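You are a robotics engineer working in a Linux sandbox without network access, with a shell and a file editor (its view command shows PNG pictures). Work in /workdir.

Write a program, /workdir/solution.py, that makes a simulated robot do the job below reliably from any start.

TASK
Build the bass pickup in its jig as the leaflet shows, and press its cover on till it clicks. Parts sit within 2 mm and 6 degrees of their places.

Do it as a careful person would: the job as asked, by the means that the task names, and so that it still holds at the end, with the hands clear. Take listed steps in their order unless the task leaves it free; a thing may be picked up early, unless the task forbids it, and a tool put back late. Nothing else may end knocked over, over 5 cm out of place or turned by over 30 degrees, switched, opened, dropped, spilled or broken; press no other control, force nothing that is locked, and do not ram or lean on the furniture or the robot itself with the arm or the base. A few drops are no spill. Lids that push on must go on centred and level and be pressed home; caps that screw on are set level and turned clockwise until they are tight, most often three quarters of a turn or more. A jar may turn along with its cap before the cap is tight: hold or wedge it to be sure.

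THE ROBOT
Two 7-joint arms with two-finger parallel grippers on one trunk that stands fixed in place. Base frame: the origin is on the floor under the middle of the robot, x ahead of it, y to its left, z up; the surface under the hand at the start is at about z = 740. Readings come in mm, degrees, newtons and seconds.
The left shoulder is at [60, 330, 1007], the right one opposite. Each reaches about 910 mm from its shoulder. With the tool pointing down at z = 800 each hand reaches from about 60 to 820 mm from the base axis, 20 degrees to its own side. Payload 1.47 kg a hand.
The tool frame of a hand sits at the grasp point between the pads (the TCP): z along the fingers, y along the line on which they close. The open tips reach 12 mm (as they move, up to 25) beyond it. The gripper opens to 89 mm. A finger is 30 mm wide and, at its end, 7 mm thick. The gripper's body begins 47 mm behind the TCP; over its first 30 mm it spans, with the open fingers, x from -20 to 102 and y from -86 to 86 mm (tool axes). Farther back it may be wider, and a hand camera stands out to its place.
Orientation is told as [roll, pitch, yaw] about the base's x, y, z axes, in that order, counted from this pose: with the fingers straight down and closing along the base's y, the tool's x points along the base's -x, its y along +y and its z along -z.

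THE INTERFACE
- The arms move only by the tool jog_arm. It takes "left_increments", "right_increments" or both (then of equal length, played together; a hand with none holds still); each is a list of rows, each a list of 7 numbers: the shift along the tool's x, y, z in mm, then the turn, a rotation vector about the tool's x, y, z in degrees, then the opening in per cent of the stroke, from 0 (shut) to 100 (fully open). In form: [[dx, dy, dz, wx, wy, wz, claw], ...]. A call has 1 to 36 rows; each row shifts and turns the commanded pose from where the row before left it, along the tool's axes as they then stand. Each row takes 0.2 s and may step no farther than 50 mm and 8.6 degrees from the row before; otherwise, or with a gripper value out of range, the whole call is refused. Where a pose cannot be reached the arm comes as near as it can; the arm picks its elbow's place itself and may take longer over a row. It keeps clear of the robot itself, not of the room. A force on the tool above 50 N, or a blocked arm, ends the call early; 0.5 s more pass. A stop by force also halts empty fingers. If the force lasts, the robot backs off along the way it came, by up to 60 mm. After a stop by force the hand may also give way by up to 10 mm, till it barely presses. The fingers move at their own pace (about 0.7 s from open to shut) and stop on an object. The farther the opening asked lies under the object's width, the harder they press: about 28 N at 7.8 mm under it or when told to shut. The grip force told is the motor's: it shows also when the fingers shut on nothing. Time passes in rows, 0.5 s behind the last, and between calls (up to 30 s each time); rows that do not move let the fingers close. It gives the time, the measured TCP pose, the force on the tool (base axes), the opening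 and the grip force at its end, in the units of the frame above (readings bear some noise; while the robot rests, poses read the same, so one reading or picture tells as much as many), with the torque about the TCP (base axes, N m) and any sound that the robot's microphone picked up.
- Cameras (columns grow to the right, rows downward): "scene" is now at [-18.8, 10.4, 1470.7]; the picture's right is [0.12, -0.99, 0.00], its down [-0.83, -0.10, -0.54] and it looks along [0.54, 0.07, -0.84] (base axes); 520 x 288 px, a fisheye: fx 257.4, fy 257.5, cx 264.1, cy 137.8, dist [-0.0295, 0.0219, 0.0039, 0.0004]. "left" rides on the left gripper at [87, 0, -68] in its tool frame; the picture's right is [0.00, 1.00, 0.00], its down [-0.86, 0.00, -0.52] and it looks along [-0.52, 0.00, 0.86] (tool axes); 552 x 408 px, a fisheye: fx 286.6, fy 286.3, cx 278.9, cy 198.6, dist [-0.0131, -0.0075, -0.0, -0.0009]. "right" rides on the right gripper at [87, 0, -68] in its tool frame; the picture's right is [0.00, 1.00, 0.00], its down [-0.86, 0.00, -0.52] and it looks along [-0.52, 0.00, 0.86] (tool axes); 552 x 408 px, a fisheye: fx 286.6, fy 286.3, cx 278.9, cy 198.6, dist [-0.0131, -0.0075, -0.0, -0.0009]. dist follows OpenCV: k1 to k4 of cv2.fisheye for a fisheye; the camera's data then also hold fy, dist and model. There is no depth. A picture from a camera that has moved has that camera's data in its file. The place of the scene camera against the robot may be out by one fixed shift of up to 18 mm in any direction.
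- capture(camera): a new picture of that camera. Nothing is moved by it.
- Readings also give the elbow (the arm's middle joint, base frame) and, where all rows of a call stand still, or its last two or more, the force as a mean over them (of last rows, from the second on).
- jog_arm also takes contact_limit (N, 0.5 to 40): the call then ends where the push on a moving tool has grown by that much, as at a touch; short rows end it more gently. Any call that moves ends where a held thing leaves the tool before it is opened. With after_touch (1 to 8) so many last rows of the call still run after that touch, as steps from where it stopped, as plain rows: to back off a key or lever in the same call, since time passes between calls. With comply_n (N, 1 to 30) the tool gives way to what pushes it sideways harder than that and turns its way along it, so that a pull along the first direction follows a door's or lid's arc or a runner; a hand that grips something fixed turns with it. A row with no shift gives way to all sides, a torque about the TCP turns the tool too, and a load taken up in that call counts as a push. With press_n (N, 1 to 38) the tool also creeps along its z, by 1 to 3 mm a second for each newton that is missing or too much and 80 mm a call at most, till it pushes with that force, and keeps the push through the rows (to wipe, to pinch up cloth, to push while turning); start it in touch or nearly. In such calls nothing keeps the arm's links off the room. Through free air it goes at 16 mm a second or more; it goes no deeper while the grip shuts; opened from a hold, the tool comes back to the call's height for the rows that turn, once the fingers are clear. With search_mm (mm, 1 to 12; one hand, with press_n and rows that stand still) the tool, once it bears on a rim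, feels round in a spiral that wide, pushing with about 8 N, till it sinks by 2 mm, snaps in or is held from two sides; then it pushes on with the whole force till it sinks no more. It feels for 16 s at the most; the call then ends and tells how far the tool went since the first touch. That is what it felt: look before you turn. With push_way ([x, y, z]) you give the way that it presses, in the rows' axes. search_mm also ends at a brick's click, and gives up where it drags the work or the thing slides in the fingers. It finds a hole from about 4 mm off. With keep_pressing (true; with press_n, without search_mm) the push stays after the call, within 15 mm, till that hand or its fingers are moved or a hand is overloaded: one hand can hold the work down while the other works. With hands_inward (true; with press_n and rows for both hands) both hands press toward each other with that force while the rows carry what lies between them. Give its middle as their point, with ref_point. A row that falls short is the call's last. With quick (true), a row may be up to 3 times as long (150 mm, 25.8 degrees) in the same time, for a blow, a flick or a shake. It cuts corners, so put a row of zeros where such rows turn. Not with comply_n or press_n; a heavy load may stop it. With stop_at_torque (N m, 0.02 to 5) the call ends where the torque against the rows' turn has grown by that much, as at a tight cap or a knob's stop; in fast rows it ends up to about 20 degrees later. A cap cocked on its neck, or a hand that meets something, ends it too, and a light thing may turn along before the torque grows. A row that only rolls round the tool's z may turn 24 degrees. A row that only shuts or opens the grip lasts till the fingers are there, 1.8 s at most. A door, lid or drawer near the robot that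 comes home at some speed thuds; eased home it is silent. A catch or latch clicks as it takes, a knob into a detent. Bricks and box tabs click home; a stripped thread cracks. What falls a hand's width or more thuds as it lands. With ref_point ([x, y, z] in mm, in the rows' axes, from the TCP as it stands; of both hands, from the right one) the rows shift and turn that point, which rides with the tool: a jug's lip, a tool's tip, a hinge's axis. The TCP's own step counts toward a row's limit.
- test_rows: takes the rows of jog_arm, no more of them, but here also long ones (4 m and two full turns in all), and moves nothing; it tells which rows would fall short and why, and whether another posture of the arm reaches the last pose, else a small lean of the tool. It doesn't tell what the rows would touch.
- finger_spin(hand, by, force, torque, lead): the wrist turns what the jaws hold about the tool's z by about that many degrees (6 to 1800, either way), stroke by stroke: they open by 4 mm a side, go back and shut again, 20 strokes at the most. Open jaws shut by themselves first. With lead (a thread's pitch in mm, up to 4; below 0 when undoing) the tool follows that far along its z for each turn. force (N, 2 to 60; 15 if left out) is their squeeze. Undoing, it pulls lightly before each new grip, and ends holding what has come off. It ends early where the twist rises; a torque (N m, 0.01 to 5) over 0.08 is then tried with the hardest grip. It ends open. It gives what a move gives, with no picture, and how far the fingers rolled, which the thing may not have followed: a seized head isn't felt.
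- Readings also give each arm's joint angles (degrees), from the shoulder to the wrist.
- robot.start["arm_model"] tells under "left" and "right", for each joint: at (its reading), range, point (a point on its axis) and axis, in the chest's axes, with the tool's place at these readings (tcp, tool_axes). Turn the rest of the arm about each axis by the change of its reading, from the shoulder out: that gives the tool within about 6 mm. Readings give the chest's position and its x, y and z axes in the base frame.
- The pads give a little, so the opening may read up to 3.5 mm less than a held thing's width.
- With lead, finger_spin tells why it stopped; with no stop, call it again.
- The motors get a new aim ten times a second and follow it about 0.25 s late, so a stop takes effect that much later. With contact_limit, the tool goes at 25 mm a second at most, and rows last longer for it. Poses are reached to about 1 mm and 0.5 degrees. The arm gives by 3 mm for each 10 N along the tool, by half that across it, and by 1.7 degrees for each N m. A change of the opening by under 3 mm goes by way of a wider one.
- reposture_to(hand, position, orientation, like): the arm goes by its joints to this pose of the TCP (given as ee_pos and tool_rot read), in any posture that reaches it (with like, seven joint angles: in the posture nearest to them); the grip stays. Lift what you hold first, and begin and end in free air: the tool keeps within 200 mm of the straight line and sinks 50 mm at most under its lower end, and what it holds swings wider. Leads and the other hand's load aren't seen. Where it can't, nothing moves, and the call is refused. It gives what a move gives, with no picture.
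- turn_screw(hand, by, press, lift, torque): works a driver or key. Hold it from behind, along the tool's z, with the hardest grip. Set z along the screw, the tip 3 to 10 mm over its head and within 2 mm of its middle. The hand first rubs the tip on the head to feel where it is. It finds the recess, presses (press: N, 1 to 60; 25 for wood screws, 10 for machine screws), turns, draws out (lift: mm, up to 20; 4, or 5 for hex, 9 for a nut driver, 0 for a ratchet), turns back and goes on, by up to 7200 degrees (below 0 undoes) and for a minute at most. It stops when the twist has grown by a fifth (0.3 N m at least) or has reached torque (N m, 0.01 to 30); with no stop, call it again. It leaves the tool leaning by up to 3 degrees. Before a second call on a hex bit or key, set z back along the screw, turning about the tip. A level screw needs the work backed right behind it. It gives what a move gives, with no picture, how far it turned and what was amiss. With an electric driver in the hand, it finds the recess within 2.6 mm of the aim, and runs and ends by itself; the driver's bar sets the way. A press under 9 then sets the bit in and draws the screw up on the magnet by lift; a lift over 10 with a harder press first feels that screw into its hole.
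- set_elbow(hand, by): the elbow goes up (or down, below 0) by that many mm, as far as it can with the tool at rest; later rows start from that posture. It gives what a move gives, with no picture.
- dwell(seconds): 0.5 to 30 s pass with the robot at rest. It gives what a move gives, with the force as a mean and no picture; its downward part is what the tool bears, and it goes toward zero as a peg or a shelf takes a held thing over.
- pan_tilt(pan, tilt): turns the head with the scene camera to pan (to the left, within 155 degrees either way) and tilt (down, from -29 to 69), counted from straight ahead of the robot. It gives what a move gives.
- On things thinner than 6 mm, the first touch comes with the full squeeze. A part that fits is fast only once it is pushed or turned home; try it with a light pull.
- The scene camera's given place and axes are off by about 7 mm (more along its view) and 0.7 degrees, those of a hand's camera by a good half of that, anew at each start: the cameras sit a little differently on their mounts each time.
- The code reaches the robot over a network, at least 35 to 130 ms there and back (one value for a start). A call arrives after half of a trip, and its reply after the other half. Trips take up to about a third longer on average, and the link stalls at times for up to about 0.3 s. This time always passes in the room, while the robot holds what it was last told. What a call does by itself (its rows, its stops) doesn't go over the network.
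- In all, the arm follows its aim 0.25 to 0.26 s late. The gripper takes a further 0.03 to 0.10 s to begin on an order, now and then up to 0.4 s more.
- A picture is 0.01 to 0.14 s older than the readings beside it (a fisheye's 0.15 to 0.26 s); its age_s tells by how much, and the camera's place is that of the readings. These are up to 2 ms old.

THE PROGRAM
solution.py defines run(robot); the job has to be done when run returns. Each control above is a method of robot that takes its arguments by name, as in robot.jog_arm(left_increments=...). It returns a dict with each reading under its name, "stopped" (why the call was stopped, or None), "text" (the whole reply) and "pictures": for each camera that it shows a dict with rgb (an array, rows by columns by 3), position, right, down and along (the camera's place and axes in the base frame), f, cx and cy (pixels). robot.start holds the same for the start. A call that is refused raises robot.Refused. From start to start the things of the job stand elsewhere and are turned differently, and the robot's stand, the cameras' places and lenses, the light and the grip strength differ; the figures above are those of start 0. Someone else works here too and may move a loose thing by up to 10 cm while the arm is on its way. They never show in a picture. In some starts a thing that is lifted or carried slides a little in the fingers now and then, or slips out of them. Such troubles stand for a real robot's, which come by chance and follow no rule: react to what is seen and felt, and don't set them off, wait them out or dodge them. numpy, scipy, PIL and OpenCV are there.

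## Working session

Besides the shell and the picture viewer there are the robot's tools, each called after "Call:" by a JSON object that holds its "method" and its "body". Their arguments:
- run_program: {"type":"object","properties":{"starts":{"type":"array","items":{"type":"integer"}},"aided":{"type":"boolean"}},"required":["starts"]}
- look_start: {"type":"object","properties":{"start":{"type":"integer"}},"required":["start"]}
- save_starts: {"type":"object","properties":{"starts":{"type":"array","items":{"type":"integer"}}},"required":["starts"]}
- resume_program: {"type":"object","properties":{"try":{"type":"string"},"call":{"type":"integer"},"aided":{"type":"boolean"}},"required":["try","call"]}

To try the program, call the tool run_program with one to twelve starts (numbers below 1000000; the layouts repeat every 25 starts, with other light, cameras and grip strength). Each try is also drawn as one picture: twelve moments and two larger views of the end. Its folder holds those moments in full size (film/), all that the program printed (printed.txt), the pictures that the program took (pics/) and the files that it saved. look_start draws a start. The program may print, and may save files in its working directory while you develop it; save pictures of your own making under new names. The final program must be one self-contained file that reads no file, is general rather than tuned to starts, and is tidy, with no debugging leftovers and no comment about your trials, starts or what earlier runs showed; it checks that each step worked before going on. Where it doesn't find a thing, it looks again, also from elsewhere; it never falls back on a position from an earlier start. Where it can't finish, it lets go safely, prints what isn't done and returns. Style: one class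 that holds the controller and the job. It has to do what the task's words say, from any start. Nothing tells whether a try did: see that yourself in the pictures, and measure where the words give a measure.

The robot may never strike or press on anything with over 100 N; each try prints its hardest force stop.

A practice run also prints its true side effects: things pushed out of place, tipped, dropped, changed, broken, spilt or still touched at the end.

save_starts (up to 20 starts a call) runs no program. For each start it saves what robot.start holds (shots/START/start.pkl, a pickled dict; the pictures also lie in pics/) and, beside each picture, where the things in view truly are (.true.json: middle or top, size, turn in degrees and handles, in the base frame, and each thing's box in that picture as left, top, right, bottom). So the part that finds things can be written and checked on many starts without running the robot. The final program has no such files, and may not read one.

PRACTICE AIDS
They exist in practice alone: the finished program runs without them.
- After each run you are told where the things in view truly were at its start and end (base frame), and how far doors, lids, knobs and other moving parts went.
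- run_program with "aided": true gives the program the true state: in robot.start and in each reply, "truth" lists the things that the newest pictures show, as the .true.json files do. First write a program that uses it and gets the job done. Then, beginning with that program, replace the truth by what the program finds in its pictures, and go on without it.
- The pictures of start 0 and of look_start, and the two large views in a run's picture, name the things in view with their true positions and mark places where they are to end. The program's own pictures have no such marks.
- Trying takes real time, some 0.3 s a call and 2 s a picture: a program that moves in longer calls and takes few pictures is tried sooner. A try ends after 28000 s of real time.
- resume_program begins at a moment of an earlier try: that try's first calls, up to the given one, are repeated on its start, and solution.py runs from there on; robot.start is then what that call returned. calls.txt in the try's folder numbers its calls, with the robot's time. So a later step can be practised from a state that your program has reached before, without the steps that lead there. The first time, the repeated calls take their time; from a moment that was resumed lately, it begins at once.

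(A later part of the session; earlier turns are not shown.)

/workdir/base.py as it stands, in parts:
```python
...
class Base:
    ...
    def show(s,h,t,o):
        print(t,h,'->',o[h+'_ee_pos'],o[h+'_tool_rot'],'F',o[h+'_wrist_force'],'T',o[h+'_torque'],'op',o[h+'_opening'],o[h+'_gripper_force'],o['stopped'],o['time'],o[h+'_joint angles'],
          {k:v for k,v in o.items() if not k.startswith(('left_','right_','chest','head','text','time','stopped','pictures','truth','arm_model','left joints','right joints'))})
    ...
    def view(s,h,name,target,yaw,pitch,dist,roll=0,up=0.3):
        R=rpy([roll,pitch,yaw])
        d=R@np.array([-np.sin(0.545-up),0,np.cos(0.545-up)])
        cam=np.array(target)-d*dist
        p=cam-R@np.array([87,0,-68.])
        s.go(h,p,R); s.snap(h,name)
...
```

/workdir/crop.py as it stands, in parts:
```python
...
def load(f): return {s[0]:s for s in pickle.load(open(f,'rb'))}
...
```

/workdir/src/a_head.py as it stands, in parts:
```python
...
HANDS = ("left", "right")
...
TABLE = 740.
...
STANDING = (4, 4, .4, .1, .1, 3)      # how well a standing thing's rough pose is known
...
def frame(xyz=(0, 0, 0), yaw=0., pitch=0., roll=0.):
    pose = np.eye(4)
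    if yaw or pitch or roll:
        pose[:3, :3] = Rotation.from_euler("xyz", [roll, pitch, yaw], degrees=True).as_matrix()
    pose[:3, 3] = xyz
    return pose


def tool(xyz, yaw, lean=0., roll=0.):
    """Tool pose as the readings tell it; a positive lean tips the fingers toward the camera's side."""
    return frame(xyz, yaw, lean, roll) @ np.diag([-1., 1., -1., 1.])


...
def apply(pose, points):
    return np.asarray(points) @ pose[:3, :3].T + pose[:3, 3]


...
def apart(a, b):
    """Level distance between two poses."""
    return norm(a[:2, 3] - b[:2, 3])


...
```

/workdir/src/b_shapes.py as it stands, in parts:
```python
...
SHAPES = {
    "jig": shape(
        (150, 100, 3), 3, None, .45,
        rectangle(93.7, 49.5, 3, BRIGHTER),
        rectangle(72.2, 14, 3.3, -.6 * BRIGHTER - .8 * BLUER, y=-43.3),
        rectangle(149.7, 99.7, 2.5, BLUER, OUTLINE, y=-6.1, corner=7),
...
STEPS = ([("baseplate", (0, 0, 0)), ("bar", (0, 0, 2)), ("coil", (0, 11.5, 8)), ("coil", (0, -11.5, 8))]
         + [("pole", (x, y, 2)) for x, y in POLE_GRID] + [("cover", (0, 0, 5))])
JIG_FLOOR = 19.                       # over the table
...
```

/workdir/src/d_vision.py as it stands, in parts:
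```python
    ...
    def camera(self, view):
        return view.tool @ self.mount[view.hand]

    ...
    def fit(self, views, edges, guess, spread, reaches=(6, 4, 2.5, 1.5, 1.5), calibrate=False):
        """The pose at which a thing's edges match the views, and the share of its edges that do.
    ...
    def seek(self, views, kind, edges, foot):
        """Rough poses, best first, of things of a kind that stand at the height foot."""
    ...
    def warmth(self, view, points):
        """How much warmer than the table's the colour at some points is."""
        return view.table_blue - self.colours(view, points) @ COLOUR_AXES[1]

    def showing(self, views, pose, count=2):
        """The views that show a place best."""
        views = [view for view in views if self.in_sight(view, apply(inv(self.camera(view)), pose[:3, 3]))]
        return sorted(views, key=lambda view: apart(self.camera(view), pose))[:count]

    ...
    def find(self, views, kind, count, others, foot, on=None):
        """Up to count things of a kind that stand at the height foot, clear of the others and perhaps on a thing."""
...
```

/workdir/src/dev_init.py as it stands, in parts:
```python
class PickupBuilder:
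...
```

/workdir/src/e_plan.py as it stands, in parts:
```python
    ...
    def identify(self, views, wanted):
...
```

Call:
{"method": "run_program", "body": {"starts": [24,300,301,302,303,304,305,306,307,308,309,310]}}

```text
start 24: the program ran to its end; ended at 711 s after 489 calls; force stops 0; side effects: none; picture: runs/048_start24/film.png
truly, at the start (base frame, mm): pickup baseplate middle [431.0, 295.0, 750.0], turned 38.0 degrees; ferrite bar middle [472.0, 142.0, 757.0], turned -91.0 degrees; wound coil middle [518.0, 357.0, 746.0], turned -84.0 degrees; wound coil middle [638.0, 367.0, 746.0], turned -89.0 degrees; pole piece middle [552.0, 285.0, 752.0], turned -92.0 degrees; pole piece middle [398.0, -127.0, 752.0], turned 159.0 degrees; pole piece middle [403.0, 117.0, 752.0], turned -42.0 degrees; pole piece middle [495.0, -125.0, 752.0], turned -171.0 degrees; pole piece middle [690.0, -232.0, 752.0], turned 83.0 degrees; pole piece middle [461.0, 41.0, 752.0], turned 61.0 degrees; pole piece middle [368.0, -81.0, 752.0], turned 45.0 degrees; pole piece middle [375.0, 16.0, 752.0], turned -161.0 degrees; pickup cover middle [453.0, -24.0, 750.0], turned 7.0 degrees; pole holder middle [585.0, -80.0, 747.0], turned -90.0 degrees; magnet rest middle [472.0, 142.0, 747.0], turned -91.0 degrees; leaflet middle [833.0, 34.0, 873.0], turned -109.0 degrees
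truly, at the end (base frame, mm): pickup baseplate middle [575.0, 110.0, 769.0], turned -90.0 degrees; wound coil middle [586.0, 110.0, 773.0], turned -90.0 degrees; wound coil middle [564.0, 110.0, 773.0], turned 90.0 degrees; pole piece middle [563.0, 100.0, 773.0], turned -124.0 degrees; pole piece middle [587.0, 101.0, 773.0], turned -173.0 degrees; pole piece middle [587.0, 82.0, 773.0], turned -42.0 degrees; pole piece middle [564.0, 120.0, 773.0], turned -153.0 degrees; pole piece middle [564.0, 139.0, 773.0], turned 80.0 degrees; pole piece middle [587.0, 139.0, 773.0], turned 82.0 degrees; pole piece middle [586.0, 120.0, 773.0], turned -137.0 degrees; pickup cover middle [575.0, 110.0, 773.0], turned 90.0 degrees; tuning machine middle [655.0, -524.0, 758.0], turned -90.0 degrees; magnet rest middle [472.0, 142.0, 747.0], turned -91.0 degrees; tuning machine middle [655.0, -586.0, 758.0], turned -90.0 degrees; tuning machine middle [737.0, -524.0, 758.0], turned -90.0 degrees
The pickup is built and its cover has clicked.

start 300: the program ran to its end; ended at 729 s after 513 calls; force stops 0; side effects: none; picture: runs/048_start300/film.png
truly, at the start (base frame, mm): pickup baseplate middle [588.0, 238.0, 750.0], turned -102.0 degrees; ferrite bar middle [541.0, 103.0, 757.0], turned -97.0 degrees; wound coil middle [603.0, 36.0, 746.0], turned -95.0 degrees; wound coil middle [699.0, 322.0, 746.0], turned 147.0 degrees; pole piece middle [491.0, 215.0, 752.0], turned 129.0 degrees; pole piece middle [683.0, 192.0, 752.0], turned 156.0 degrees; pole piece middle [575.0, -75.0, 752.0], turned 37.0 degrees; pole piece middle [759.0, 115.0, 752.0], turned -86.0 degrees; pole piece middle [503.0, -90.0, 752.0], turned 81.0 degrees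; pole piece middle [671.0, 261.0, 752.0], turned 5.0 degrees; pole piece middle [558.0, -3.0, 752.0], turned 38.0 degrees; pole piece middle [592.0, 159.0, 752.0], turned 63.0 degrees; pickup cover middle [531.0, -176.0, 750.0], turned 173.0 degrees; magnet rest middle [541.0, 103.0, 747.0], turned -97.0 degrees; pole holder middle [685.0, -130.0, 747.0], turned -90.0 degrees
truly, at the end (base frame, mm): pole piece middle [687.0, 88.0, 773.0], turned 132.0 degrees; pole piece middle [663.0, 50.0, 773.0], turned 143.0 degrees; pole piece middle [686.0, 31.0, 773.0], turned 47.0 degrees; pole piece middle [663.0, 31.0, 773.0], turned -66.0 degrees; pole piece middle [687.0, 70.0, 773.0], turned 107.0 degrees; pole piece middle [664.0, 69.0, 773.0], turned -13.0 degrees; pole piece middle [687.0, 51.0, 773.0], turned 33.0 degrees; pole piece middle [664.0, 88.0, 773.0], turned 54.0 degrees; pickup cover middle [675.0, 60.0, 773.0], turned 90.0 degrees; magnet rest middle [541.0, 103.0, 747.0], turned -97.0 degrees
The pickup is built and its cover has clicked.

start 301: the program ran to its end; ended at 1310 s after 874 calls; force stops 0; side effects: none; picture: runs/048_start301/film.png
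truly, at the start (base frame, mm): pickup baseplate middle [536.0, 199.0, 750.0], turned -108.0 degrees; ferrite bar middle [515.0, -15.0, 757.0], turned -90.0 degrees; wound coil middle [599.0, 104.0, 746.0], turned 18.0 degrees; wound coil middle [702.0, 105.0, 746.0], turned -91.0 degrees; pole piece middle [691.0, -394.0, 752.0], turned -159.0 degrees; pole piece middle [726.0, -375.0, 752.0], turned -150.0 degrees; pole piece middle [766.0, -276.0, 752.0], turned 74.0 degrees; pole piece middle [606.0, -268.0, 752.0], turned -78.0 degrees; pole piece middle [600.0, 43.0, 752.0], turned 117.0 degrees; pole piece middle [766.0, -186.0, 752.0], turned -128.0 degrees; pole piece middle [747.0, -72.0, 752.0], turned -82.0 degrees; pole piece middle [505.0, -360.0, 752.0], turned -45.0 degrees; pickup cover middle [515.0, -147.0, 750.0], turned -14.0 degrees; magnet rest middle [515.0, -15.0, 747.0], turned -90.0 degrees; pole holder middle [685.0, -230.0, 747.0], turned -90.0 degrees
truly, at the end (base frame, mm): pickup baseplate middle [675.0, -40.0, 769.0], turned -90.0 degrees; wound coil middle [687.0, -39.0, 773.0], turned 90.0 degrees; wound coil middle [664.0, -39.0, 773.0], turned -90.0 degrees; pole piece middle [687.0, -68.0, 773.0], turned -131.0 degrees; pole piece middle [664.0, -11.0, 773.0], turned -113.0 degrees; pole piece middle [664.0, -49.0, 773.0], turned 112.0 degrees; pole piece middle [687.0, -49.0, 773.0], turned -54.0 degrees; pole piece middle [687.0, -30.0, 773.0], turned 170.0 degrees; pole piece middle [664.0, -68.0, 773.0], turned -116.0 degrees; pole piece middle [664.0, -30.0, 773.0], turned -47.0 degrees; pole piece middle [687.0, -11.0, 773.0], turned -146.0 degrees; pickup cover middle [675.0, -40.0, 773.0], turned 90.0 degrees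; pole holder middle [685.0, -230.0, 747.0], turned -90.0 degrees
Setback: the coil slipped out of the fingers
Setback: the pole slipped out of the fingers
Setback: the fallen pole is no longer where it was
The pickup is built and its cover has clicked.

start 302: the program ran to its end; ended at 686 s after 484 calls; force stops 0; side effects: none; picture: runs/048_start302/film.png
truly, at the start (base frame, mm): pickup baseplate middle [446.0, 225.0, 751.0], turned -139.0 degrees; ferrite bar middle [459.0, 71.0, 757.0], turned -105.0 degrees; wound coil middle [621.0, 312.0, 746.0], turned 33.0 degrees; wound coil middle [636.0, 205.0, 746.0], turned 55.0 degrees; pole piece middle [509.0, -151.0, 752.0], turned -92.0 degrees; pole piece middle [421.0, -22.0, 752.0], turned 12.0 degrees; pole piece middle [642.0, -77.0, 752.0], turned 169.0 degrees; pole piece middle [675.0, 88.0, 752.0], turned 153.0 degrees; pole piece middle [366.0, 147.0, 752.0], turned -79.0 degrees; pole piece middle [749.0, -172.0, 752.0], turned -42.0 degrees; pole piece middle [457.0, -48.0, 752.0], turned 25.0 degrees; pole piece middle [616.0, -239.0, 752.0], turned 37.0 degrees; pickup cover middle [416.0, -166.0, 750.0], turned -46.0 degrees; magnet rest middle [459.0, 71.0, 747.0], turned -105.0 degrees; pole holder middle [585.0, -130.0, 747.0], turned -90.0 degrees
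truly, at the end (base frame, mm): pickup baseplate middle [575.0, 61.0, 769.0], turned 90.0 degrees; wound coil middle [587.0, 60.0, 773.0], turned -90.0 degrees; wound coil middle [564.0, 61.0, 773.0], turned -90.0 degrees; pole piece middle [587.0, 31.0, 773.0], turned -78.0 degrees; pole piece middle [587.0, 70.0, 773.0], turned 30.0 degrees; pole piece middle [564.0, 70.0, 773.0], turned 124.0 degrees; pole piece middle [564.0, 51.0, 773.0], turned -148.0 degrees; pole piece middle [587.0, 89.0, 773.0], turned -80.0 degrees; pole piece middle [587.0, 51.0, 773.0], turned 45.0 degrees; pole piece middle [564.0, 89.0, 773.0], turned 65.0 degrees; pickup cover middle [575.0, 61.0, 773.0], turned 90.0 degrees; tuning machine middle [655.0, -574.0, 758.0], turned -90.0 degrees; tuning machine middle [656.0, -636.0, 758.0], turned -90.0 degrees; pole holder middle [585.0, -130.0, 747.0], turned -90.0 degrees; magnet rest middle [459.0, 71.0, 747.0], turned -105.0 degrees
The pickup is built and its cover has clicked.

start 303: the program ran to its end; ended at 769 s after 542 calls; force stops 0; side effects: none; picture: runs/048_start303/film.png
truly, at the start (base frame, mm): pickup baseplate middle [518.0, 202.0, 750.0], turned 65.0 degrees; ferrite bar middle [441.0, 34.0, 757.0], turned -95.0 degrees; wound coil middle [661.0, 234.0, 746.0], turned 36.0 degrees; wound coil middle [651.0, 141.0, 746.0], turned 168.0 degrees; pole piece middle [506.0, 6.0, 752.0], turned 168.0 degrees; pole piece middle [474.0, -198.0, 752.0], turned 3.0 degrees; pole piece middle [582.0, -362.0, 752.0], turned -102.0 degrees; pole piece middle [697.0, -75.0, 752.0], turned -63.0 degrees; pole piece middle [569.0, -188.0, 752.0], turned -179.0 degrees; pole piece middle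 [543.0, 122.0, 752.0], turned 62.0 degrees; pole piece middle [524.0, -185.0, 752.0], turned -74.0 degrees; pole piece middle [681.0, 24.0, 752.0], turned -37.0 degrees; pickup cover middle [502.0, -103.0, 750.0], turned -126.0 degrees; magnet rest middle [441.0, 34.0, 747.0], turned -95.0 degrees; pole holder middle [635.0, -180.0, 747.0], turned -90.0 degrees
truly, at the end (base frame, mm): pickup baseplate middle [625.0, 11.0, 769.0], turned -90.0 degrees; wound coil middle [614.0, 11.0, 773.0], turned -90.0 degrees; wound coil middle [637.0, 11.0, 773.0], turned 90.0 degrees; pole piece middle [637.0, 20.0, 773.0], turned 162.0 degrees; pole piece middle [637.0, 39.0, 773.0], turned 22.0 degrees; pole piece middle [614.0, 20.0, 773.0], turned -75.0 degrees; pole piece middle [614.0, -18.0, 773.0], turned -30.0 degrees; pole piece middle [614.0, 39.0, 773.0], turned -169.0 degrees; pole piece middle [637.0, -18.0, 773.0], turned 63.0 degrees; pole piece middle [637.0, 1.0, 773.0], turned -58.0 degrees; pole piece middle [614.0, 1.0, 773.0], turned -61.0 degrees; pickup cover middle [625.0, 11.0, 773.0], turned -90.0 degrees; pole holder middle [635.0, -180.0, 747.0], turned -90.0 degrees
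Setback: the coil is no longer where it was
The pickup is built and its cover has clicked.

start 304: the program ran to its end; ended at 835 s after 607 calls; force stops 0; side effects: none; picture: runs/048_start304/film.png
truly, at the start (base frame, mm): pickup baseplate middle [508.0, 157.0, 751.0], turned -170.0 degrees; ferrite bar middle [517.0, -23.0, 757.0], turned -96.0 degrees; wound coil middle [617.0, 221.0, 746.0], turned 131.0 degrees; wound coil middle [740.0, 186.0, 746.0], turned -146.0 degrees; pole piece middle [587.0, 18.0, 752.0], turned 63.0 degrees; pole piece middle [592.0, 111.0, 752.0], turned -75.0 degrees; pole piece middle [602.0, -303.0, 752.0], turned -123.0 degrees; pole piece middle [632.0, -303.0, 752.0], turned 95.0 degrees; pole piece middle [496.0, 67.0, 752.0], turned 124.0 degrees; pole piece middle [582.0, -264.0, 752.0], turned 27.0 degrees; pole piece middle [521.0, -222.0, 752.0], turned -114.0 degrees; pole piece middle [451.0, -79.0, 752.0], turned 68.0 degrees; pickup cover middle [570.0, -142.0, 750.0], turned -143.0 degrees; magnet rest middle [517.0, -23.0, 747.0], turned -96.0 degrees; pole holder middle [685.0, -180.0, 747.0], turned -90.0 degrees
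truly, at the end (base frame, mm): pickup baseplate middle [675.0, 11.0, 769.0], turned 90.0 degrees; wound coil middle [687.0, 11.0, 773.0], turned 90.0 degrees; wound coil middle [664.0, 11.0, 773.0], turned 90.0 degrees; pole piece middle [664.0, 39.0, 773.0], turned 62.0 degrees; pole piece middle [664.0, 20.0, 773.0], turned -97.0 degrees; pole piece middle [687.0, 20.0, 773.0], turned 124.0 degrees; pole piece middle [687.0, -18.0, 773.0], turned 64.0 degrees; pole piece middle [687.0, 1.0, 773.0], turned -103.0 degrees; pole piece middle [687.0, 39.0, 773.0], turned 79.0 degrees; pickup cover middle [675.0, 11.0, 773.0], turned -90.0 degrees
Setback: the baseplate is no longer where it was
The pickup is built and its cover has clicked.

start 305: the program ran to its end; ended at 1123 s after 781 calls; force stops 0; side effects: none; picture: runs/048_start305/film.png
truly, at the start (base frame, mm): pickup baseplate middle [461.0, 280.0, 750.0], turned 66.0 degrees; ferrite bar middle [464.0, 36.0, 757.0], turned -89.0 degrees; wound coil middle [546.0, 7.0, 746.0], turned 101.0 degrees; wound coil middle [515.0, 171.0, 746.0], turned 153.0 degrees; pole piece middle [551.0, -90.0, 752.0], turned 75.0 degrees; pole piece middle [444.0, -73.0, 752.0], turned -171.0 degrees; pole piece middle [531.0, -118.0, 752.0], turned -20.0 degrees; pole piece middle [615.0, -241.0, 752.0], turned -62.0 degrees; pole piece middle [505.0, 115.0, 752.0], turned 55.0 degrees; pole piece middle [742.0, -193.0, 752.0], turned 35.0 degrees; pole piece middle [706.0, -99.0, 752.0], turned 30.0 degrees; pole piece middle [670.0, -227.0, 752.0], turned 21.0 degrees; pickup cover middle [542.0, -229.0, 750.0], turned -93.0 degrees; magnet rest middle [464.0, 36.0, 747.0],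 turned -89.0 degrees; pole holder middle [635.0, -130.0, 747.0], turned -90.0 degrees
truly, at the end (base frame, mm): pickup baseplate middle [625.0, 60.0, 769.0], turned -90.0 degrees; wound coil middle [614.0, 61.0, 773.0], turned 90.0 degrees; wound coil middle [637.0, 60.0, 773.0], turned 90.0 degrees; pole piece middle [637.0, 32.0, 773.0], turned 98.0 degrees; pole piece middle [636.0, 89.0, 773.0], turned -147.0 degrees; pole piece middle [636.0, 51.0, 773.0], turned -18.0 degrees; pole piece middle [613.0, 89.0, 773.0], turned -55.0 degrees; pole piece middle [637.0, 70.0, 773.0], turned 52.0 degrees; pole piece middle [614.0, 32.0, 773.0], turned -26.0 degrees; pole piece middle [614.0, 51.0, 773.0], turned 55.0 degrees; pole piece middle [614.0, 70.0, 773.0], turned 50.0 degrees; pickup cover middle [625.0, 60.0, 773.0], turned -90.0 degrees; tuning machine middle [705.0, -574.0, 758.0], turned -90.0 degrees
Setback: the pole slipped out of the fingers
The pickup is built and its cover has clicked.

start 306: the program ran to its end; ended at 687 s after 484 calls; force stops 0; side effects: none; picture: runs/048_start306/film.png
truly, at the start (base frame, mm): pickup baseplate middle [615.0, 140.0, 751.0], turned -7.0 degrees; ferrite bar middle [508.0, 78.0, 757.0], turned -109.0 degrees; wound coil middle [433.0, -33.0, 746.0], turned 90.0 degrees; wound coil middle [478.0, 182.0, 746.0], turned -157.0 degrees; pole piece middle [732.0, -7.0, 752.0], turned -39.0 degrees; pole piece middle [728.0, -163.0, 752.0], turned -136.0 degrees; pole piece middle [541.0, -60.0, 752.0], turned -109.0 degrees; pole piece middle [733.0, 31.0, 752.0], turned -101.0 degrees; pole piece middle [738.0, -117.0, 752.0], turned -11.0 degrees; pole piece middle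 [676.0, 39.0, 752.0], turned 25.0 degrees; pole piece middle [740.0, -316.0, 752.0], turned -132.0 degrees; pickup cover middle [520.0, -129.0, 750.0], turned -158.0 degrees; pole holder middle [635.0, -180.0, 747.0], turned -90.0 degrees; magnet rest middle [508.0, 78.0, 747.0], turned -109.0 degrees; leaflet middle [875.0, -60.0, 873.0], turned -92.0 degrees
truly, at the end (base frame, mm): pole piece middle [637.0, 1.0, 773.0], turned -85.0 degrees; pole piece middle [637.0, 20.0, 773.0], turned 168.0 degrees; pole piece middle [613.0, 1.0, 773.0], turned -137.0 degrees; pole piece middle [637.0, 39.0, 773.0], turned -93.0 degrees; pole piece middle [637.0, -18.0, 773.0], turned -71.0 degrees; pole piece middle [614.0, 39.0, 773.0], turned -72.0 degrees; pole piece middle [614.0, -18.0, 773.0], turned -3.0 degrees; pole piece middle [614.0, 20.0, 773.0], turned -55.0 degrees; pickup cover middle [625.0, 10.0, 773.0], turned 90.0 degrees; pole holder middle [635.0, -180.0, 747.0], turned -90.0 degrees; magnet rest middle [508.0, 78.0, 747.0], turned -109.0 degrees
The pickup is built and its cover has clicked.

start 307: the program ran to its end; ended at 1581 s after 1059 calls; force stops 0; side effects: none; picture: runs/048_start307/film.png
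truly, at the start (base frame, mm): pickup baseplate middle [421.0, 377.0, 750.0], turned 120.0 degrees; ferrite bar middle [471.0, 85.0, 757.0], turned -83.0 degrees; wound coil middle [536.0, 277.0, 746.0], turned 161.0 degrees; wound coil middle [455.0, 222.0, 746.0], turned 100.0 degrees; pole piece middle [469.0, -29.0, 752.0], turned 4.0 degrees; pole piece middle [547.0, 23.0, 752.0], turned -122.0 degrees; pole piece middle [662.0, -146.0, 752.0], turned -28.0 degrees; pole piece middle [641.0, -230.0, 752.0], turned 33.0 degrees; pole piece middle [502.0, -120.0, 752.0], turned 23.0 degrees; pole piece middle [399.0, 36.0, 752.0], turned -151.0 degrees; pole piece middle [661.0, -38.0, 752.0], turned -101.0 degrees; pickup cover middle [428.0, -178.0, 750.0], turned 84.0 degrees; pole holder middle [585.0, -80.0, 747.0], turned -90.0 degrees; magnet rest middle [471.0, 85.0, 747.0], turned -83.0 degrees
truly, at the end (base frame, mm): pickup baseplate middle [575.0, 110.0, 769.0], turned 90.0 degrees; wound coil middle [564.0, 110.0, 773.0], turned 90.0 degrees; wound coil middle [587.0, 111.0, 773.0], turned 90.0 degrees; pole piece middle [587.0, 120.0, 773.0], turned 41.0 degrees; pole piece middle [587.0, 82.0, 773.0], turned -65.0 degrees; pole piece middle [564.0, 101.0, 773.0], turned 125.0 degrees; pole piece middle [564.0, 139.0, 773.0], turned 55.0 degrees; pole piece middle [564.0, 82.0, 773.0], turned -11.0 degrees; pole piece middle [587.0, 101.0, 773.0], turned 42.0 degrees; pole piece middle [587.0, 139.0, 773.0], turned -113.0 degrees; pole piece middle [564.0, 120.0, 773.0], turned -146.0 degrees; pickup cover middle [575.0, 110.0, 773.0], turned 90.0 degrees; tuning machine middle [655.0, -524.0, 758.0], turned -90.0 degrees; tuning machine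 middle [655.0, -586.0, 758.0], turned -90.0 degrees; magnet rest middle [471.0, 85.0, 747.0], turned -83.0 degrees; tuning machine middle [737.0, -524.0, 758.0], turned -90.0 degrees
Setback: the pole slipped out of the fingers
Setback: the fallen pole is no longer where it was
The pickup is built and its cover has clicked.

start 308: the program ran to its end; ended at 690 s after 494 calls; force stops 0; side effects: none; picture: runs/048_start308/film.png
truly, at the start (base frame, mm): pickup baseplate middle [554.0, 264.0, 750.0], turned -83.0 degrees; ferrite bar middle [535.0, -11.0, 757.0], turned -63.0 degrees; wound coil middle [649.0, 157.0, 746.0], turned 67.0 degrees; wound coil middle [501.0, 129.0, 746.0], turned -83.0 degrees; pole piece middle [548.0, -309.0, 752.0], turned -95.0 degrees; pole piece middle [607.0, -107.0, 752.0], turned 53.0 degrees; pole piece middle [464.0, -25.0, 752.0], turned 9.0 degrees; pole piece middle [562.0, 63.0, 752.0], turned 9.0 degrees; pole piece middle [753.0, -119.0, 752.0], turned 107.0 degrees; pole piece middle [763.0, 129.0, 752.0], turned 9.0 degrees; pole piece middle [556.0, 105.0, 752.0], turned 79.0 degrees; pole piece middle [669.0, -329.0, 752.0], turned -74.0 degrees; pickup cover middle [519.0, -158.0, 750.0], turned -92.0 degrees; magnet rest middle [535.0, -11.0, 747.0], turned -63.0 degrees; pole holder middle [685.0, -180.0, 747.0], turned -90.0 degrees
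truly, at the end (base frame, mm): pole piece middle [686.0, 20.0, 773.0], turned -78.0 degrees; pole piece middle [663.0, 39.0, 773.0], turned 55.0 degrees; pole piece middle [686.0, 39.0, 773.0], turned 31.0 degrees; pole piece middle [686.0, -18.0, 773.0], turned -4.0 degrees; pole piece middle [663.0, 1.0, 773.0], turned 131.0 degrees; pole piece middle [663.0, -18.0, 773.0], turned 56.0 degrees; pole piece middle [686.0, 1.0, 773.0], turned 73.0 degrees; pole piece middle [663.0, 20.0, 773.0], turned -52.0 degrees; pickup cover middle [675.0, 11.0, 773.0], turned -90.0 degrees
The pickup is built and its cover has clicked.

start 309: the program ran to its end; ended at 683 s after 486 calls; force stops 0; side effects: none; picture: runs/048_start309/film.png
truly, at the start (base frame, mm): pickup baseplate middle [763.0, 191.0, 751.0], turned 95.0 degrees; ferrite bar middle [541.0, 116.0, 757.0], turned -88.0 degrees; wound coil middle [552.0, 224.0, 746.0], turned -63.0 degrees; wound coil middle [678.0, 325.0, 746.0], turned 13.0 degrees; pole piece middle [616.0, -40.0, 752.0], turned -25.0 degrees; pole piece middle [698.0, -210.0, 752.0], turned 152.0 degrees; pole piece middle [577.0, -125.0, 752.0], turned -109.0 degrees; pole piece middle [476.0, 66.0, 752.0], turned -150.0 degrees; pole piece middle [737.0, 99.0, 752.0], turned 177.0 degrees; pole piece middle [527.0, -106.0, 752.0], turned -122.0 degrees; pole piece middle [595.0, 97.0, 752.0], turned -7.0 degrees; pole piece middle [613.0, 62.0, 752.0], turned -104.0 degrees; pickup cover middle [518.0, -13.0, 750.0], turned 110.0 degrees; magnet rest middle [541.0, 116.0, 747.0], turned -88.0 degrees; pole holder middle [685.0, -80.0, 747.0], turned -90.0 degrees
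truly, at the end (base frame, mm): pole piece middle [664.0, 139.0, 773.0], turned -1.0 degrees; pole piece middle [664.0, 120.0, 773.0], turned 170.0 degrees; pole piece middle [687.0, 101.0, 773.0], turned -78.0 degrees; pole piece middle [686.0, 139.0, 773.0], turned -146.0 degrees; pole piece middle [664.0, 101.0, 773.0], turned 154.0 degrees; pole piece middle [687.0, 120.0, 773.0], turned -96.0 degrees; pole piece middle [687.0, 82.0, 773.0], turned -28.0 degrees; pole piece middle [664.0, 82.0, 773.0], turned -114.0 degrees; pickup cover middle [675.0, 110.0, 773.0], turned 90.0 degrees; magnet rest middle [541.0, 116.0, 747.0], turned -88.0 degrees
The pickup is built and its cover has clicked.

start 310: the program ran to its end; ended at 3594 s after 2291 calls; force stops 0; side effects: none; picture: runs/048_start310/film.png
truly, at the start (base frame, mm): pickup baseplate middle [559.0, 263.0, 751.0], turned 144.0 degrees; ferrite bar middle [531.0, 22.0, 757.0], turned -95.0 degrees; wound coil middle [707.0, 356.0, 746.0], turned -163.0 degrees; wound coil middle [546.0, 143.0, 746.0], turned -174.0 degrees; pole piece middle [464.0, 176.0, 752.0], turned 99.0 degrees; pole piece middle [618.0, -139.0, 752.0], turned -58.0 degrees; pole piece middle [581.0, 24.0, 752.0], turned 171.0 degrees; pole piece middle [612.0, -96.0, 752.0], turned -108.0 degrees; pole piece middle [592.0, -32.0, 752.0], turned -16.0 degrees; pole piece middle [750.0, -28.0, 752.0], turned -65.0 degrees; pole piece middle [503.0, -57.0, 752.0], turned 152.0 degrees; pole piece middle [755.0, 87.0, 752.0], turned -55.0 degrees; pickup cover middle [537.0, -184.0, 750.0], turned 94.0 degrees; magnet rest middle [531.0, 22.0, 747.0], turned -95.0 degrees; pole holder middle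 [685.0, -130.0, 747.0], turned -90.0 degrees
truly, at the end (base frame, mm): pickup baseplate middle [675.0, 60.0, 769.0], turned 90.0 degrees; wound coil middle [664.0, 60.0, 773.0], turned 90.0 degrees; wound coil middle [687.0, 60.0, 773.0], turned 90.0 degrees; pole piece middle [686.0, 89.0, 773.0], turned 101.0 degrees; pole piece middle [664.0, 69.0, 773.0], turned -40.0 degrees; pole piece middle [687.0, 51.0, 773.0], turned 172.0 degrees; pole piece middle [663.0, 88.0, 773.0], turned -78.0 degrees; pole piece middle [687.0, 32.0, 773.0], turned -9.0 degrees; pole piece middle [664.0, 50.0, 773.0], turned -60.0 degrees; pole piece middle [686.0, 70.0, 773.0], turned 162.0 degrees; pole piece middle [664.0, 32.0, 773.0], turned -10.0 degrees; pickup cover middle [537.0, -184.0, 750.0], turned 94.0 degrees
Setback: the bar is not to be seen
Setback: the bar is no longer where it was
Setback: the bar is not to be seen
Setback: the bar does not go into its seat
Setback: the bar does not go into its seat
Setback: the bar does not go into its seat
Setback: the bar does not go into its seat
Setback: the cover is not to be seen
Setback: the cover is not to be seen
Setback: the cover is not to be seen
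Setback: the cover is not to be seen
Setback: the cover is not to be seen
Setback: the cover is no longer where it was
Setback: the cover is not to be seen
Setback: the cover is not to be seen
Setback: the cover is out of the fingers' reach
Setback: the cover is not to be seen
Setback: the cover is not to be seen
Setback: the cover is not to be seen
Not done: seating the cover, pressing the cover home.
```

View /workdir/runs/048_start310/film.png

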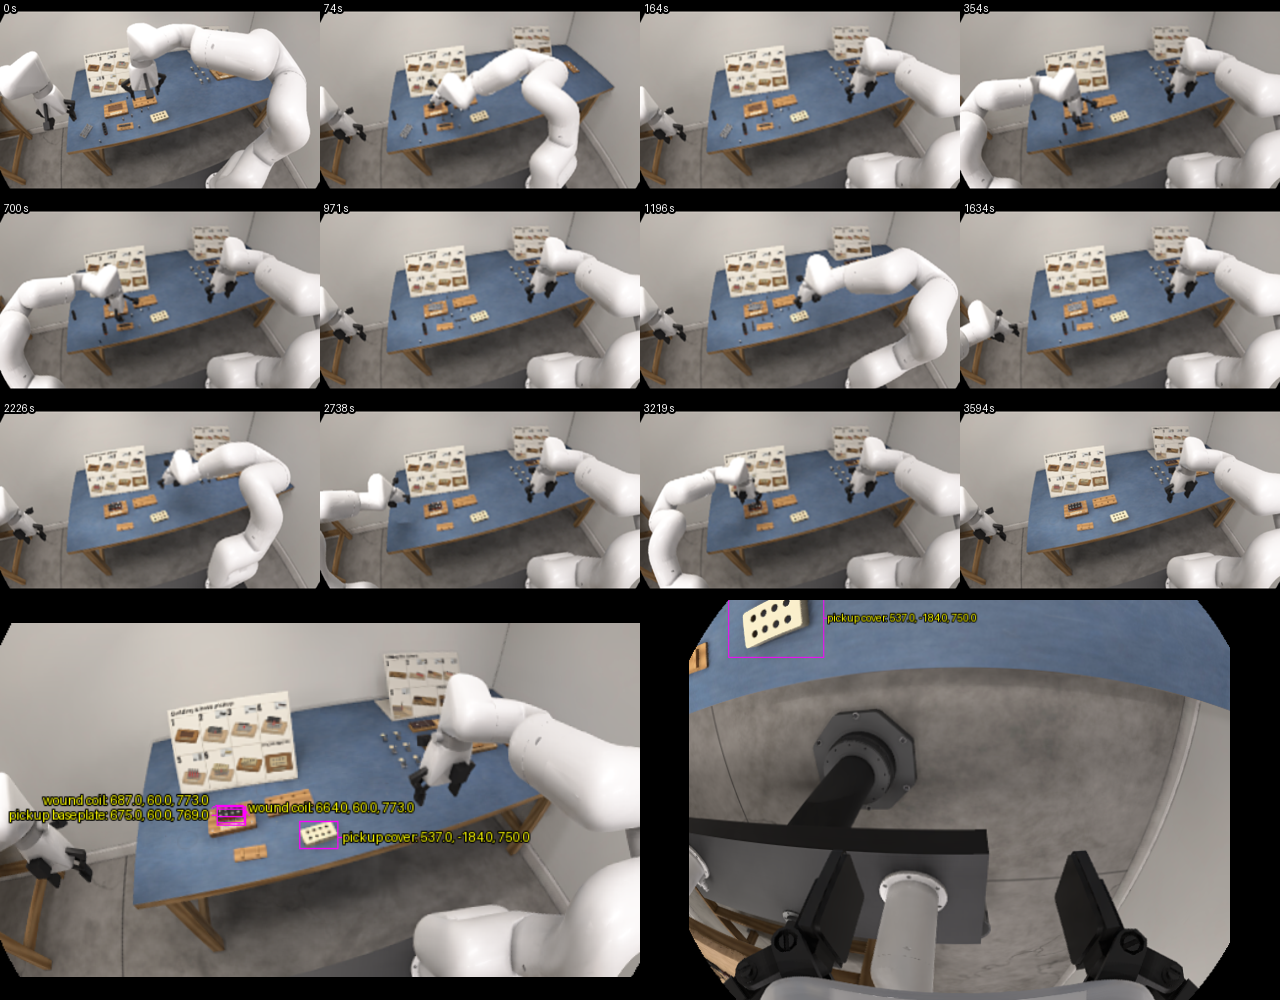

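```bash
cd /workdir; ls runs/048_start310/pics | wc -l; ls runs/048_start310/pics | head -48 | tr '\n' ' '; cat runs/048_start310/pics/$(ls runs/048_start310/pics | grep json | sed -n 15p); cat vt.py; cat mont.py
```

```text
936
000_left.json 000_left.png 000_right.json 000_right.png 000_scene.json 000_scene.png 006_left.json 006_left.png 010_left.json 010_left.png 015_left.json 015_left.png 022_left.json 022_left.png 031_left.json 031_left.png 038_left.json 038_left.png 046_right.json 046_right.png 051_right.json 051_right.png 058_right.json 058_right.png 067_right.json 067_right.png 074_right.json 074_right.png 080_right.json 080_right.png 084_right.json 084_right.png 087_right.json 087_right.png 091_right.json 091_right.png 096_left.json 096_left.png 099_left.json 099_left.png 103_left.json 103_left.png 1064_left.json 1064_left.png 1067_left.json 1067_left.png 106_left.json 106_left.png {"position": [562.9, -12.2, 997.8], "right": [0.5319, -0.8469, 0.0026], "down": [-0.8002, -0.5015, 0.3286], "along": [-0.2769, -0.1769, -0.9444], "f": 286.6, "cx": 278.9, "cy": 198.6, "fy": 286.3, "dist": [-0.0131, -0.0075, -0.0, -0.0009], "model": "fisheye", "age_s": 0.188}import time,sys,pickle,glob
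def build(files,extra=''):
    src=''.join(open('/workdir/src/'+f+'.py').read() for f in files)+extra
    g={};open('/workdir/built','w').write(src);exec(compile(src,'/workdir/built','exec'),g);return g
G=build(['a_head','b_shapes','c_init','c_motion','d_vision','e_plan','f_job']);globals().update(G)
np.set_printoptions(precision=2,suppress=True,linewidth=200)
from crop import sheet
def opened(run):
    shots,fits,mount,jig=pickle.load(open(glob.glob('/workdir/runs/%s*/shots.pkl'%run)[0],'rb'))[:4]
    b=PickupBuilder.__new__(PickupBuilder);b.mount=mount;b.jig=jig;b.built=[];b.things=[];b.parked={h:False for h in HANDS}
    V=[b.view(h,p,P,o) for h,p,P,o,_ in shots]
    for i,v in enumerate(V): v.n=i;v.truth=shots[i][4]
    return b,V,fits
def show(P): return np.r_[P[:3,3],np.degrees(untwist(inv(frame(yaw=heading(P[:3,0])))@P)[3:5]),heading(P[:3,0])]
def raw(v): return (255*v.light**.4).astype('u1')[::-1,::-1].copy()
def overlay(b,v,edges,P,size=(540,400),reach=1.5,pad=12,dots=True):
    own,pts,sl,off=b.trace(v,edges,P,reach)
    if not len(pts): return np.zeros((size[1],size[0],3),'u1')
    q=b.project(v,pts);lo=q.min(0)-pad;hi=q.max(0)+pad;k=min(size[0]/(hi-lo)[0],size[1]/(hi-lo)[1])
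    im=cv2.warpAffine((255*v.light**.35).astype('u1'),np.array([[k,0,-lo[0]*k],[0,k,-lo[1]*k]]),size,flags=cv2.INTER_CUBIC)
    if dots:
      for a,d in zip(q,off): cv2.circle(im,tuple(np.round((a-lo)*k*4).astype(int)),5,(0,255,0) if abs(d)<.6 else (255,0,0) if np.isfinite(d) else (0,0,255),-1,cv2.LINE_AA,2)
    return im[::-1,::-1].copy()
def zoom(b,v,X,half=40,size=320):
    q=b.project(v,apply(inv(b.camera(v)),np.array(X,float)));k=size/2/half
    return cv2.warpAffine((255*v.light**.35).astype('u1'),np.array([[k,0,-(q[0]-half)*k],[0,k,-(q[1]-half)*k]]),(size,size),flags=cv2.INTER_CUBIC)[::-1,::-1].copy()
NAME=dict(holder='pole holder',cover='pickup cover',baseplate='pickup baseplate',rest='magnet rest',coil='wound coil',pole='pole piece',bar='ferrite bar',leaflet='leaflet')
def surveys(run):
    """the view lists of each survey of a run, with the merged truth"""
    b,V,F=opened(run);out=[];i=0
    issv=[abs(b.camera(v)[2,3]-b.jig['left'][2,3]-240)<5 for v in V]
    while i<len(V):
        if issv[i]:
            j=i
            while j<len(V) and j<i+8 and issv[j]: j+=1
            T=[]
            for v in V[i:j][::-1]:
                for t in v.truth:
                    if not any(u['name']==t['name'] and norm(np.subtract(u['centre'],t['centre']))<6 for u in T): T.append(t)
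            if j-i>5: out.append((V[i:j],T))
            i=j
        else: i+=1
    return b,out
import sys
from PIL import Image
def mont(out,files,cols=2,scale=1.5,rot=180):
    ims=[Image.open(f).convert('RGB') for f in files]
    ims=[i.rotate(rot).resize((int(i.width*scale),int(i.height*scale)),Image.LANCZOS) for i in ims]
    w=max(i.width for i in ims);h=max(i.height for i in ims)
    W=Image.new('RGB',(w*cols,h*((len(ims)+cols-1)//cols)))
    for k,i in enumerate(ims): W.paste(i,((k%cols)*w,(k//cols)*h))
    W.save(out)
if __name__=='__main__':
    mont(sys.argv[1],sys.argv[4:],int(sys.argv[2]),float(sys.argv[3]))
```

```bash
cd /workdir; mkdir -p keep310; cp runs/048_start310/pics/* keep310/; cat > rp.py <<'E'
from vt import *
import json,os
from PIL import Image
def replay(d):
    fs=sorted((f for f in glob.glob(d+'/*.json') if 'scene' not in f and 'true' not in f),key=lambda f:int(os.path.basename(f).split('_')[0]))
    b=PickupBuilder.__new__(PickupBuilder);b.jig={};b.built=[];b.things=[];b.parked={h:False for h in HANDS};b.mount={};b.lost=np.eye(4);b.tries=0
    V=[]
    M=frame((87,0,-68));M[:3,:3]=Rotation.from_matrix(np.c_[(0,1,0),(-.857,0,-.515),(-.515,0,.857)]).as_matrix()
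    for f in fs:
        p=json.load(open(f));p['rgb']=np.array(Image.open(f[:-4]+'png').convert('RGB'));n,h=os.path.basename(f)[:-5].split('_')
        C=frame(p['position']);C[:3,:3]=Rotation.from_matrix(np.c_[p['right'],p['down'],p['along']]).as_matrix()
        if n=='000':
            T=tool((0,0,0),0);m=inv(T)@C;m[:3,3]=(87,0,-68);b.mount[h]=m;continue
        v=b.view(h,p,C@inv(b.mount[h]),89);v.n=int(n);V.append(v)
    return b,V
E
cat > d1.py <<'E'
from rp import *
b,V=replay('keep310')
for v in V[:40]: print(v.n,v.hand,b.camera(v)[:3,3],round(v.table_blue,2),np.percentile(v.lens['rgb'],(50,99)))
E
python3 d1.py; python3 mont.py v/a.png 4 .8 keep310/{080_right,084_right,087_right,091_right,096_left,099_left,103_left,106_left}.png
```

```text
6 left [ 653.7   38.2 1019. ] 0.72 [ 96. 216.]
10 left [707.   44.6 975.6] 0.71 [105. 233.]
15 left [732.  115.4 898.6] 0.71 [ 97. 217.]
22 left [640.6  73.3 933.5] 0.73 [110. 231.]
31 left [670.  -21.3 898.8] 0.71 [102. 229.]
38 left [740.1  29.2 899.1] 0.71 [100. 219.]
46 right [700.5  77.5 969.1] 0.74 [189. 255.]
51 right [654.9 135.7 893.8] 0.71 [203. 255.]
58 right [639.3  38.2 929.2] 0.7 [205. 255.]
67 right [735.   10.9 894.4] 0.71 [178. 255.]
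74 right [733.4  98.1 893.4] 0.73 [171. 255.]
80 right [562.9 -12.2 997.8] 0.74 [176. 255.]
84 right [ 560.1 -200.1  998.8] 0.75 [167. 255.]
87 right [ 742.3 -198.4  999.4] 0.75 [198. 255.]
91 right [743.1  -9.4 999.4] 0.73 [195. 255.]
96 left [ 564.6  147.1 1003.7] 0.72 [ 95. 187.]
99 left [ 562.9  336.6 1006.6] 0.69 [106. 169.]
103 left [ 741.3  333.1 1005.7] 0.69 [104. 226.]
106 left [ 743.6  144.3 1007. ] 0.71 [107. 236.]
110 left [ 506.6  220.7 1006.1] 0.71 [ 93. 151.]
113 left [ 506.1  414.3 1005.7] 0.69 [ 97. 154.]
117 left [ 685.4  413.1 1006.7] 0.7 [106. 217.]
120 left [ 684.2  221.6 1007.3] 0.71 [102. 222.]
125 right [500.9 -85.6 996. ] 0.74 [162. 255.]
128 right [ 500.8 -274.1  998.7] 0.74 [174. 255.]
131 right [ 681.6 -271.8  995.9] 0.76 [191. 255.]
135 right [682.6 -86.9 998.5] 0.74 [195. 255.]
140 left [628.6 209.8 925.5] 0.71 [ 97. 156.]
144 left [629.9 211.8 860.3] 0.72 [ 96. 153.]
156 left [674.5 -25.2 865.7] 0.7 [105. 234.]
168 left [675.5 -26.2 894.1] 0.7 [108. 240.]
175 left [ 564.   144.4 1005.7] 0.72 [103. 203.]
178 left [ 564.3  336.3 1005.4] 0.7 [102. 164.]
181 left [ 746.2  338.  1009.2] 0.7 [101. 219.]
185 left [ 740.7  144.4 1003.4] 0.71 [103. 225.]
189 right [563.3 -11.3 995.3] 0.74 [170. 255.]
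192 right [ 560.8 -200.1  997.5] 0.75 [173. 255.]
196 right [ 740.5 -199.  1000.6] 0.75 [198. 255.]
199 right [744.3 -11.8 999.7] 0.72 [212. 255.]
202 right [501.7 -88.4 999.6] 0.73 [181. 255.]
```

View /workdir/v/a.png

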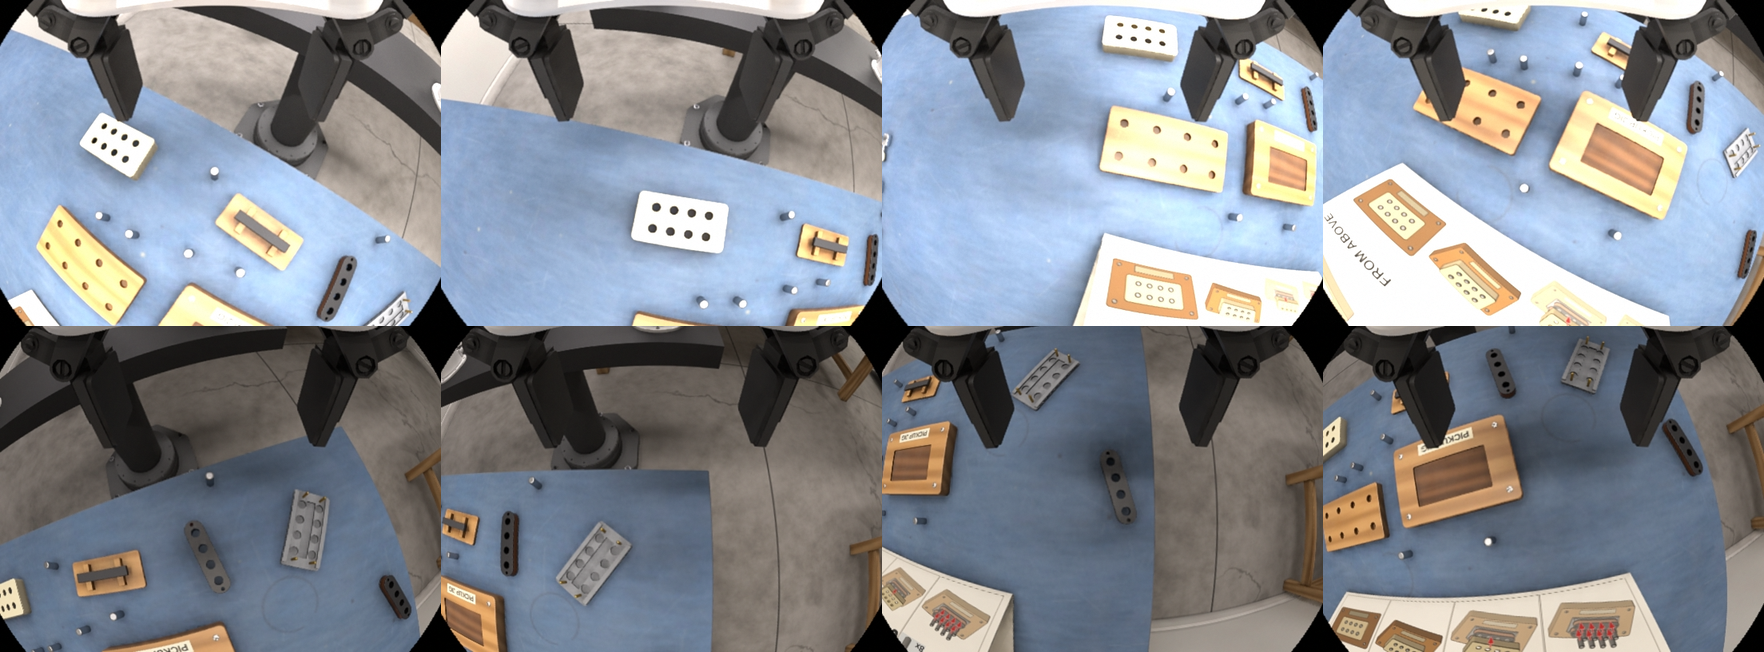

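```bash
cd /workdir; cat > d1.py <<'E'
from rp import *
b,V=replay('keep310')
rough=b.find(V[:1],'jig',1,[],TABLE+JIG_FLOOR)[0].pose;J={}
for h,vs in (('left',V[1:6]),('right',V[6:11])):
    rough,m=b.fit(vs,SHAPES['jig'].edges,rough,(10,10,5,.05,.05,3),(24,16,12,8,5,3,2,1.5,1.5),calibrate=True);J[h]=rough;print(h,show(rough),m)
b.jig=J
pickle.dump((b.mount,J),open('cal310.pkl','wb'))
S=V[11:19]
for it in b.identify(S,sorted(k for k,_ in STEPS)): print(it.kind,show(it.pose))
for k,P in (('cover',frame((537,-184,740),94)),('rest',frame((531,22,740),-95)),('holder',frame((685,-130,740),-90)),('bar',frame((531,22,754),-95))):
    sc=[(round(float(s),2)) for p,s in b.seek(S,k,SHAPES[k].edges,P[2,3]) if apart(p,P)<10]
    for v in b.showing(S,P):
        Q,m=b.fit([v],SHAPES[k].edges,P,STANDING);M=SHAPES[k]
        face=[(x*M.size[0],y*M.size[1],M.face) for x in (-.22,0,.22) for y in (-.3,.3)]
        print(k,v.n,v.hand,'seek',sc,'match',round(m,2),'least',M.least,'warmth',b.warmth(v,apply(Q,face)),M.warmth)
E
python3 d1.py
```

```text
left [674.87  58.48 759.05   0.04  -0.05 -90.09] 0.929377145659637
right [675.06  59.9  758.29   0.06   0.   -89.87] 0.7919563058589871
jig [674.87  58.48 759.05   0.04  -0.05 -90.09]
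holder [ 685.42 -130.27  740.04    0.      0.     89.77]
baseplate [559.12 260.63 740.3    0.     0.   144.48]
rest [531.46  19.34 740.05   0.     0.    85.04]
coil [707.13 354.56 740.27   0.     0.    16.88]
coil [546.27 142.05 740.33   0.     0.     5.98]
pole [755.13  85.29 740.03   0.     0.    -0.01]
pole [464.55 174.56 740.03   0.     0.    -0.  ]
pole [503.01 -57.52 740.06   0.     0.     0.01]
pole [749.62 -27.03 740.06   0.     0.     0.  ]
pole [612.11 -96.7  740.08   0.     0.    -0.07]
pole [591.84 -32.64 740.07   0.     0.     0.  ]
pole [ 616.99 -140.03  740.07    0.      0.     -0.01]
pole [580.78  22.44 740.06   0.     0.     0.  ]
bar [531.76  20.73 753.92   0.     0.    85.28]
leaflet [816.27  23.84 740.73   0.     0.   -96.76]
cover 84 right seek [0.96] match 0.6 least 0.5 warmth [0.75 0.75 0.75 0.75 0.75 0.75] 1.3
cover 80 right seek [0.96] match 0.61 least 0.5 warmth [0.75 0.76 0.74 0.74 0.74 0.73] 1.3
rest 80 right seek [0.96] match 1.0 least 0.65 warmth [1.31 1.55 1.31 1.58 1.3  1.27] 2.15
rest 96 left seek [0.96] match 1.0 least 0.65 warmth [2.04 2.04 2.12 2.16 2.87 2.9 ] 2.15
holder 87 right seek [0.96] match 0.99 least 0.55 warmth [1.11 1.17 0.98 1.03 1.03 1.02] 2.15
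holder 91 right seek [0.96] match 1.0 least 0.55 warmth [1.84 2.07 1.7  2.11 0.85 1.  ] 2.15
bar 80 right seek [0.82] match 0.87 least 0.45 warmth [0.84 0.83 0.85 0.81 0.84 0.82] 0.83
bar 96 left seek [0.82] match 0.94 least 0.45 warmth [0.85 0.84 0.91 0.86 0.9  0.88] 0.83
```

Call:
{"method": "save_starts", "body": {"starts": [400,401,402,403,404,405,406,407,408,409,410,411,412,413,414,415,416,417,418,310]}}

```text
shots/400: start.pkl, pics/000_scene.true.json, pics/000_right.true.json, pics/000_left.true.json
shots/401: start.pkl, pics/000_scene.true.json, pics/000_right.true.json, pics/000_left.true.json
shots/402: start.pkl, pics/000_scene.true.json, pics/000_right.true.json, pics/000_left.true.json
shots/403: start.pkl, pics/000_scene.true.json, pics/000_right.true.json, pics/000_left.true.json
shots/404: start.pkl, pics/000_scene.true.json, pics/000_right.true.json, pics/000_left.true.json
shots/405: start.pkl, pics/000_scene.true.json, pics/000_right.true.json, pics/000_left.true.json
shots/406: start.pkl, pics/000_scene.true.json, pics/000_right.true.json, pics/000_left.true.json
shots/407: start.pkl, pics/000_scene.true.json, pics/000_right.true.json, pics/000_left.true.json
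shots/408: start.pkl, pics/000_scene.true.json, pics/000_right.true.json, pics/000_left.true.json
shots/409: start.pkl, pics/000_scene.true.json, pics/000_right.true.json, pics/000_left.true.json
shots/410: start.pkl, pics/000_scene.true.json, pics/000_right.true.json, pics/000_left.true.json
shots/411: start.pkl, pics/000_scene.true.json, pics/000_right.true.json, pics/000_left.true.json
shots/412: start.pkl, pics/000_scene.true.json, pics/000_right.true.json, pics/000_left.true.json
shots/413: start.pkl, pics/000_scene.true.json, pics/000_right.true.json, pics/000_left.true.json
shots/414: start.pkl, pics/000_scene.true.json, pics/000_right.true.json, pics/000_left.true.json
shots/415: start.pkl, pics/000_scene.true.json, pics/000_right.true.json, pics/000_left.true.json
shots/416: start.pkl, pics/000_scene.true.json, pics/000_right.true.json, pics/000_left.true.json
shots/417: start.pkl, pics/000_scene.true.json, pics/000_right.true.json, pics/000_left.true.json
shots/418: start.pkl, pics/000_scene.true.json, pics/000_right.true.json, pics/000_left.true.json
shots/310: start.pkl, pics/000_scene.true.json, pics/000_right.true.json, pics/000_left.true.json
```

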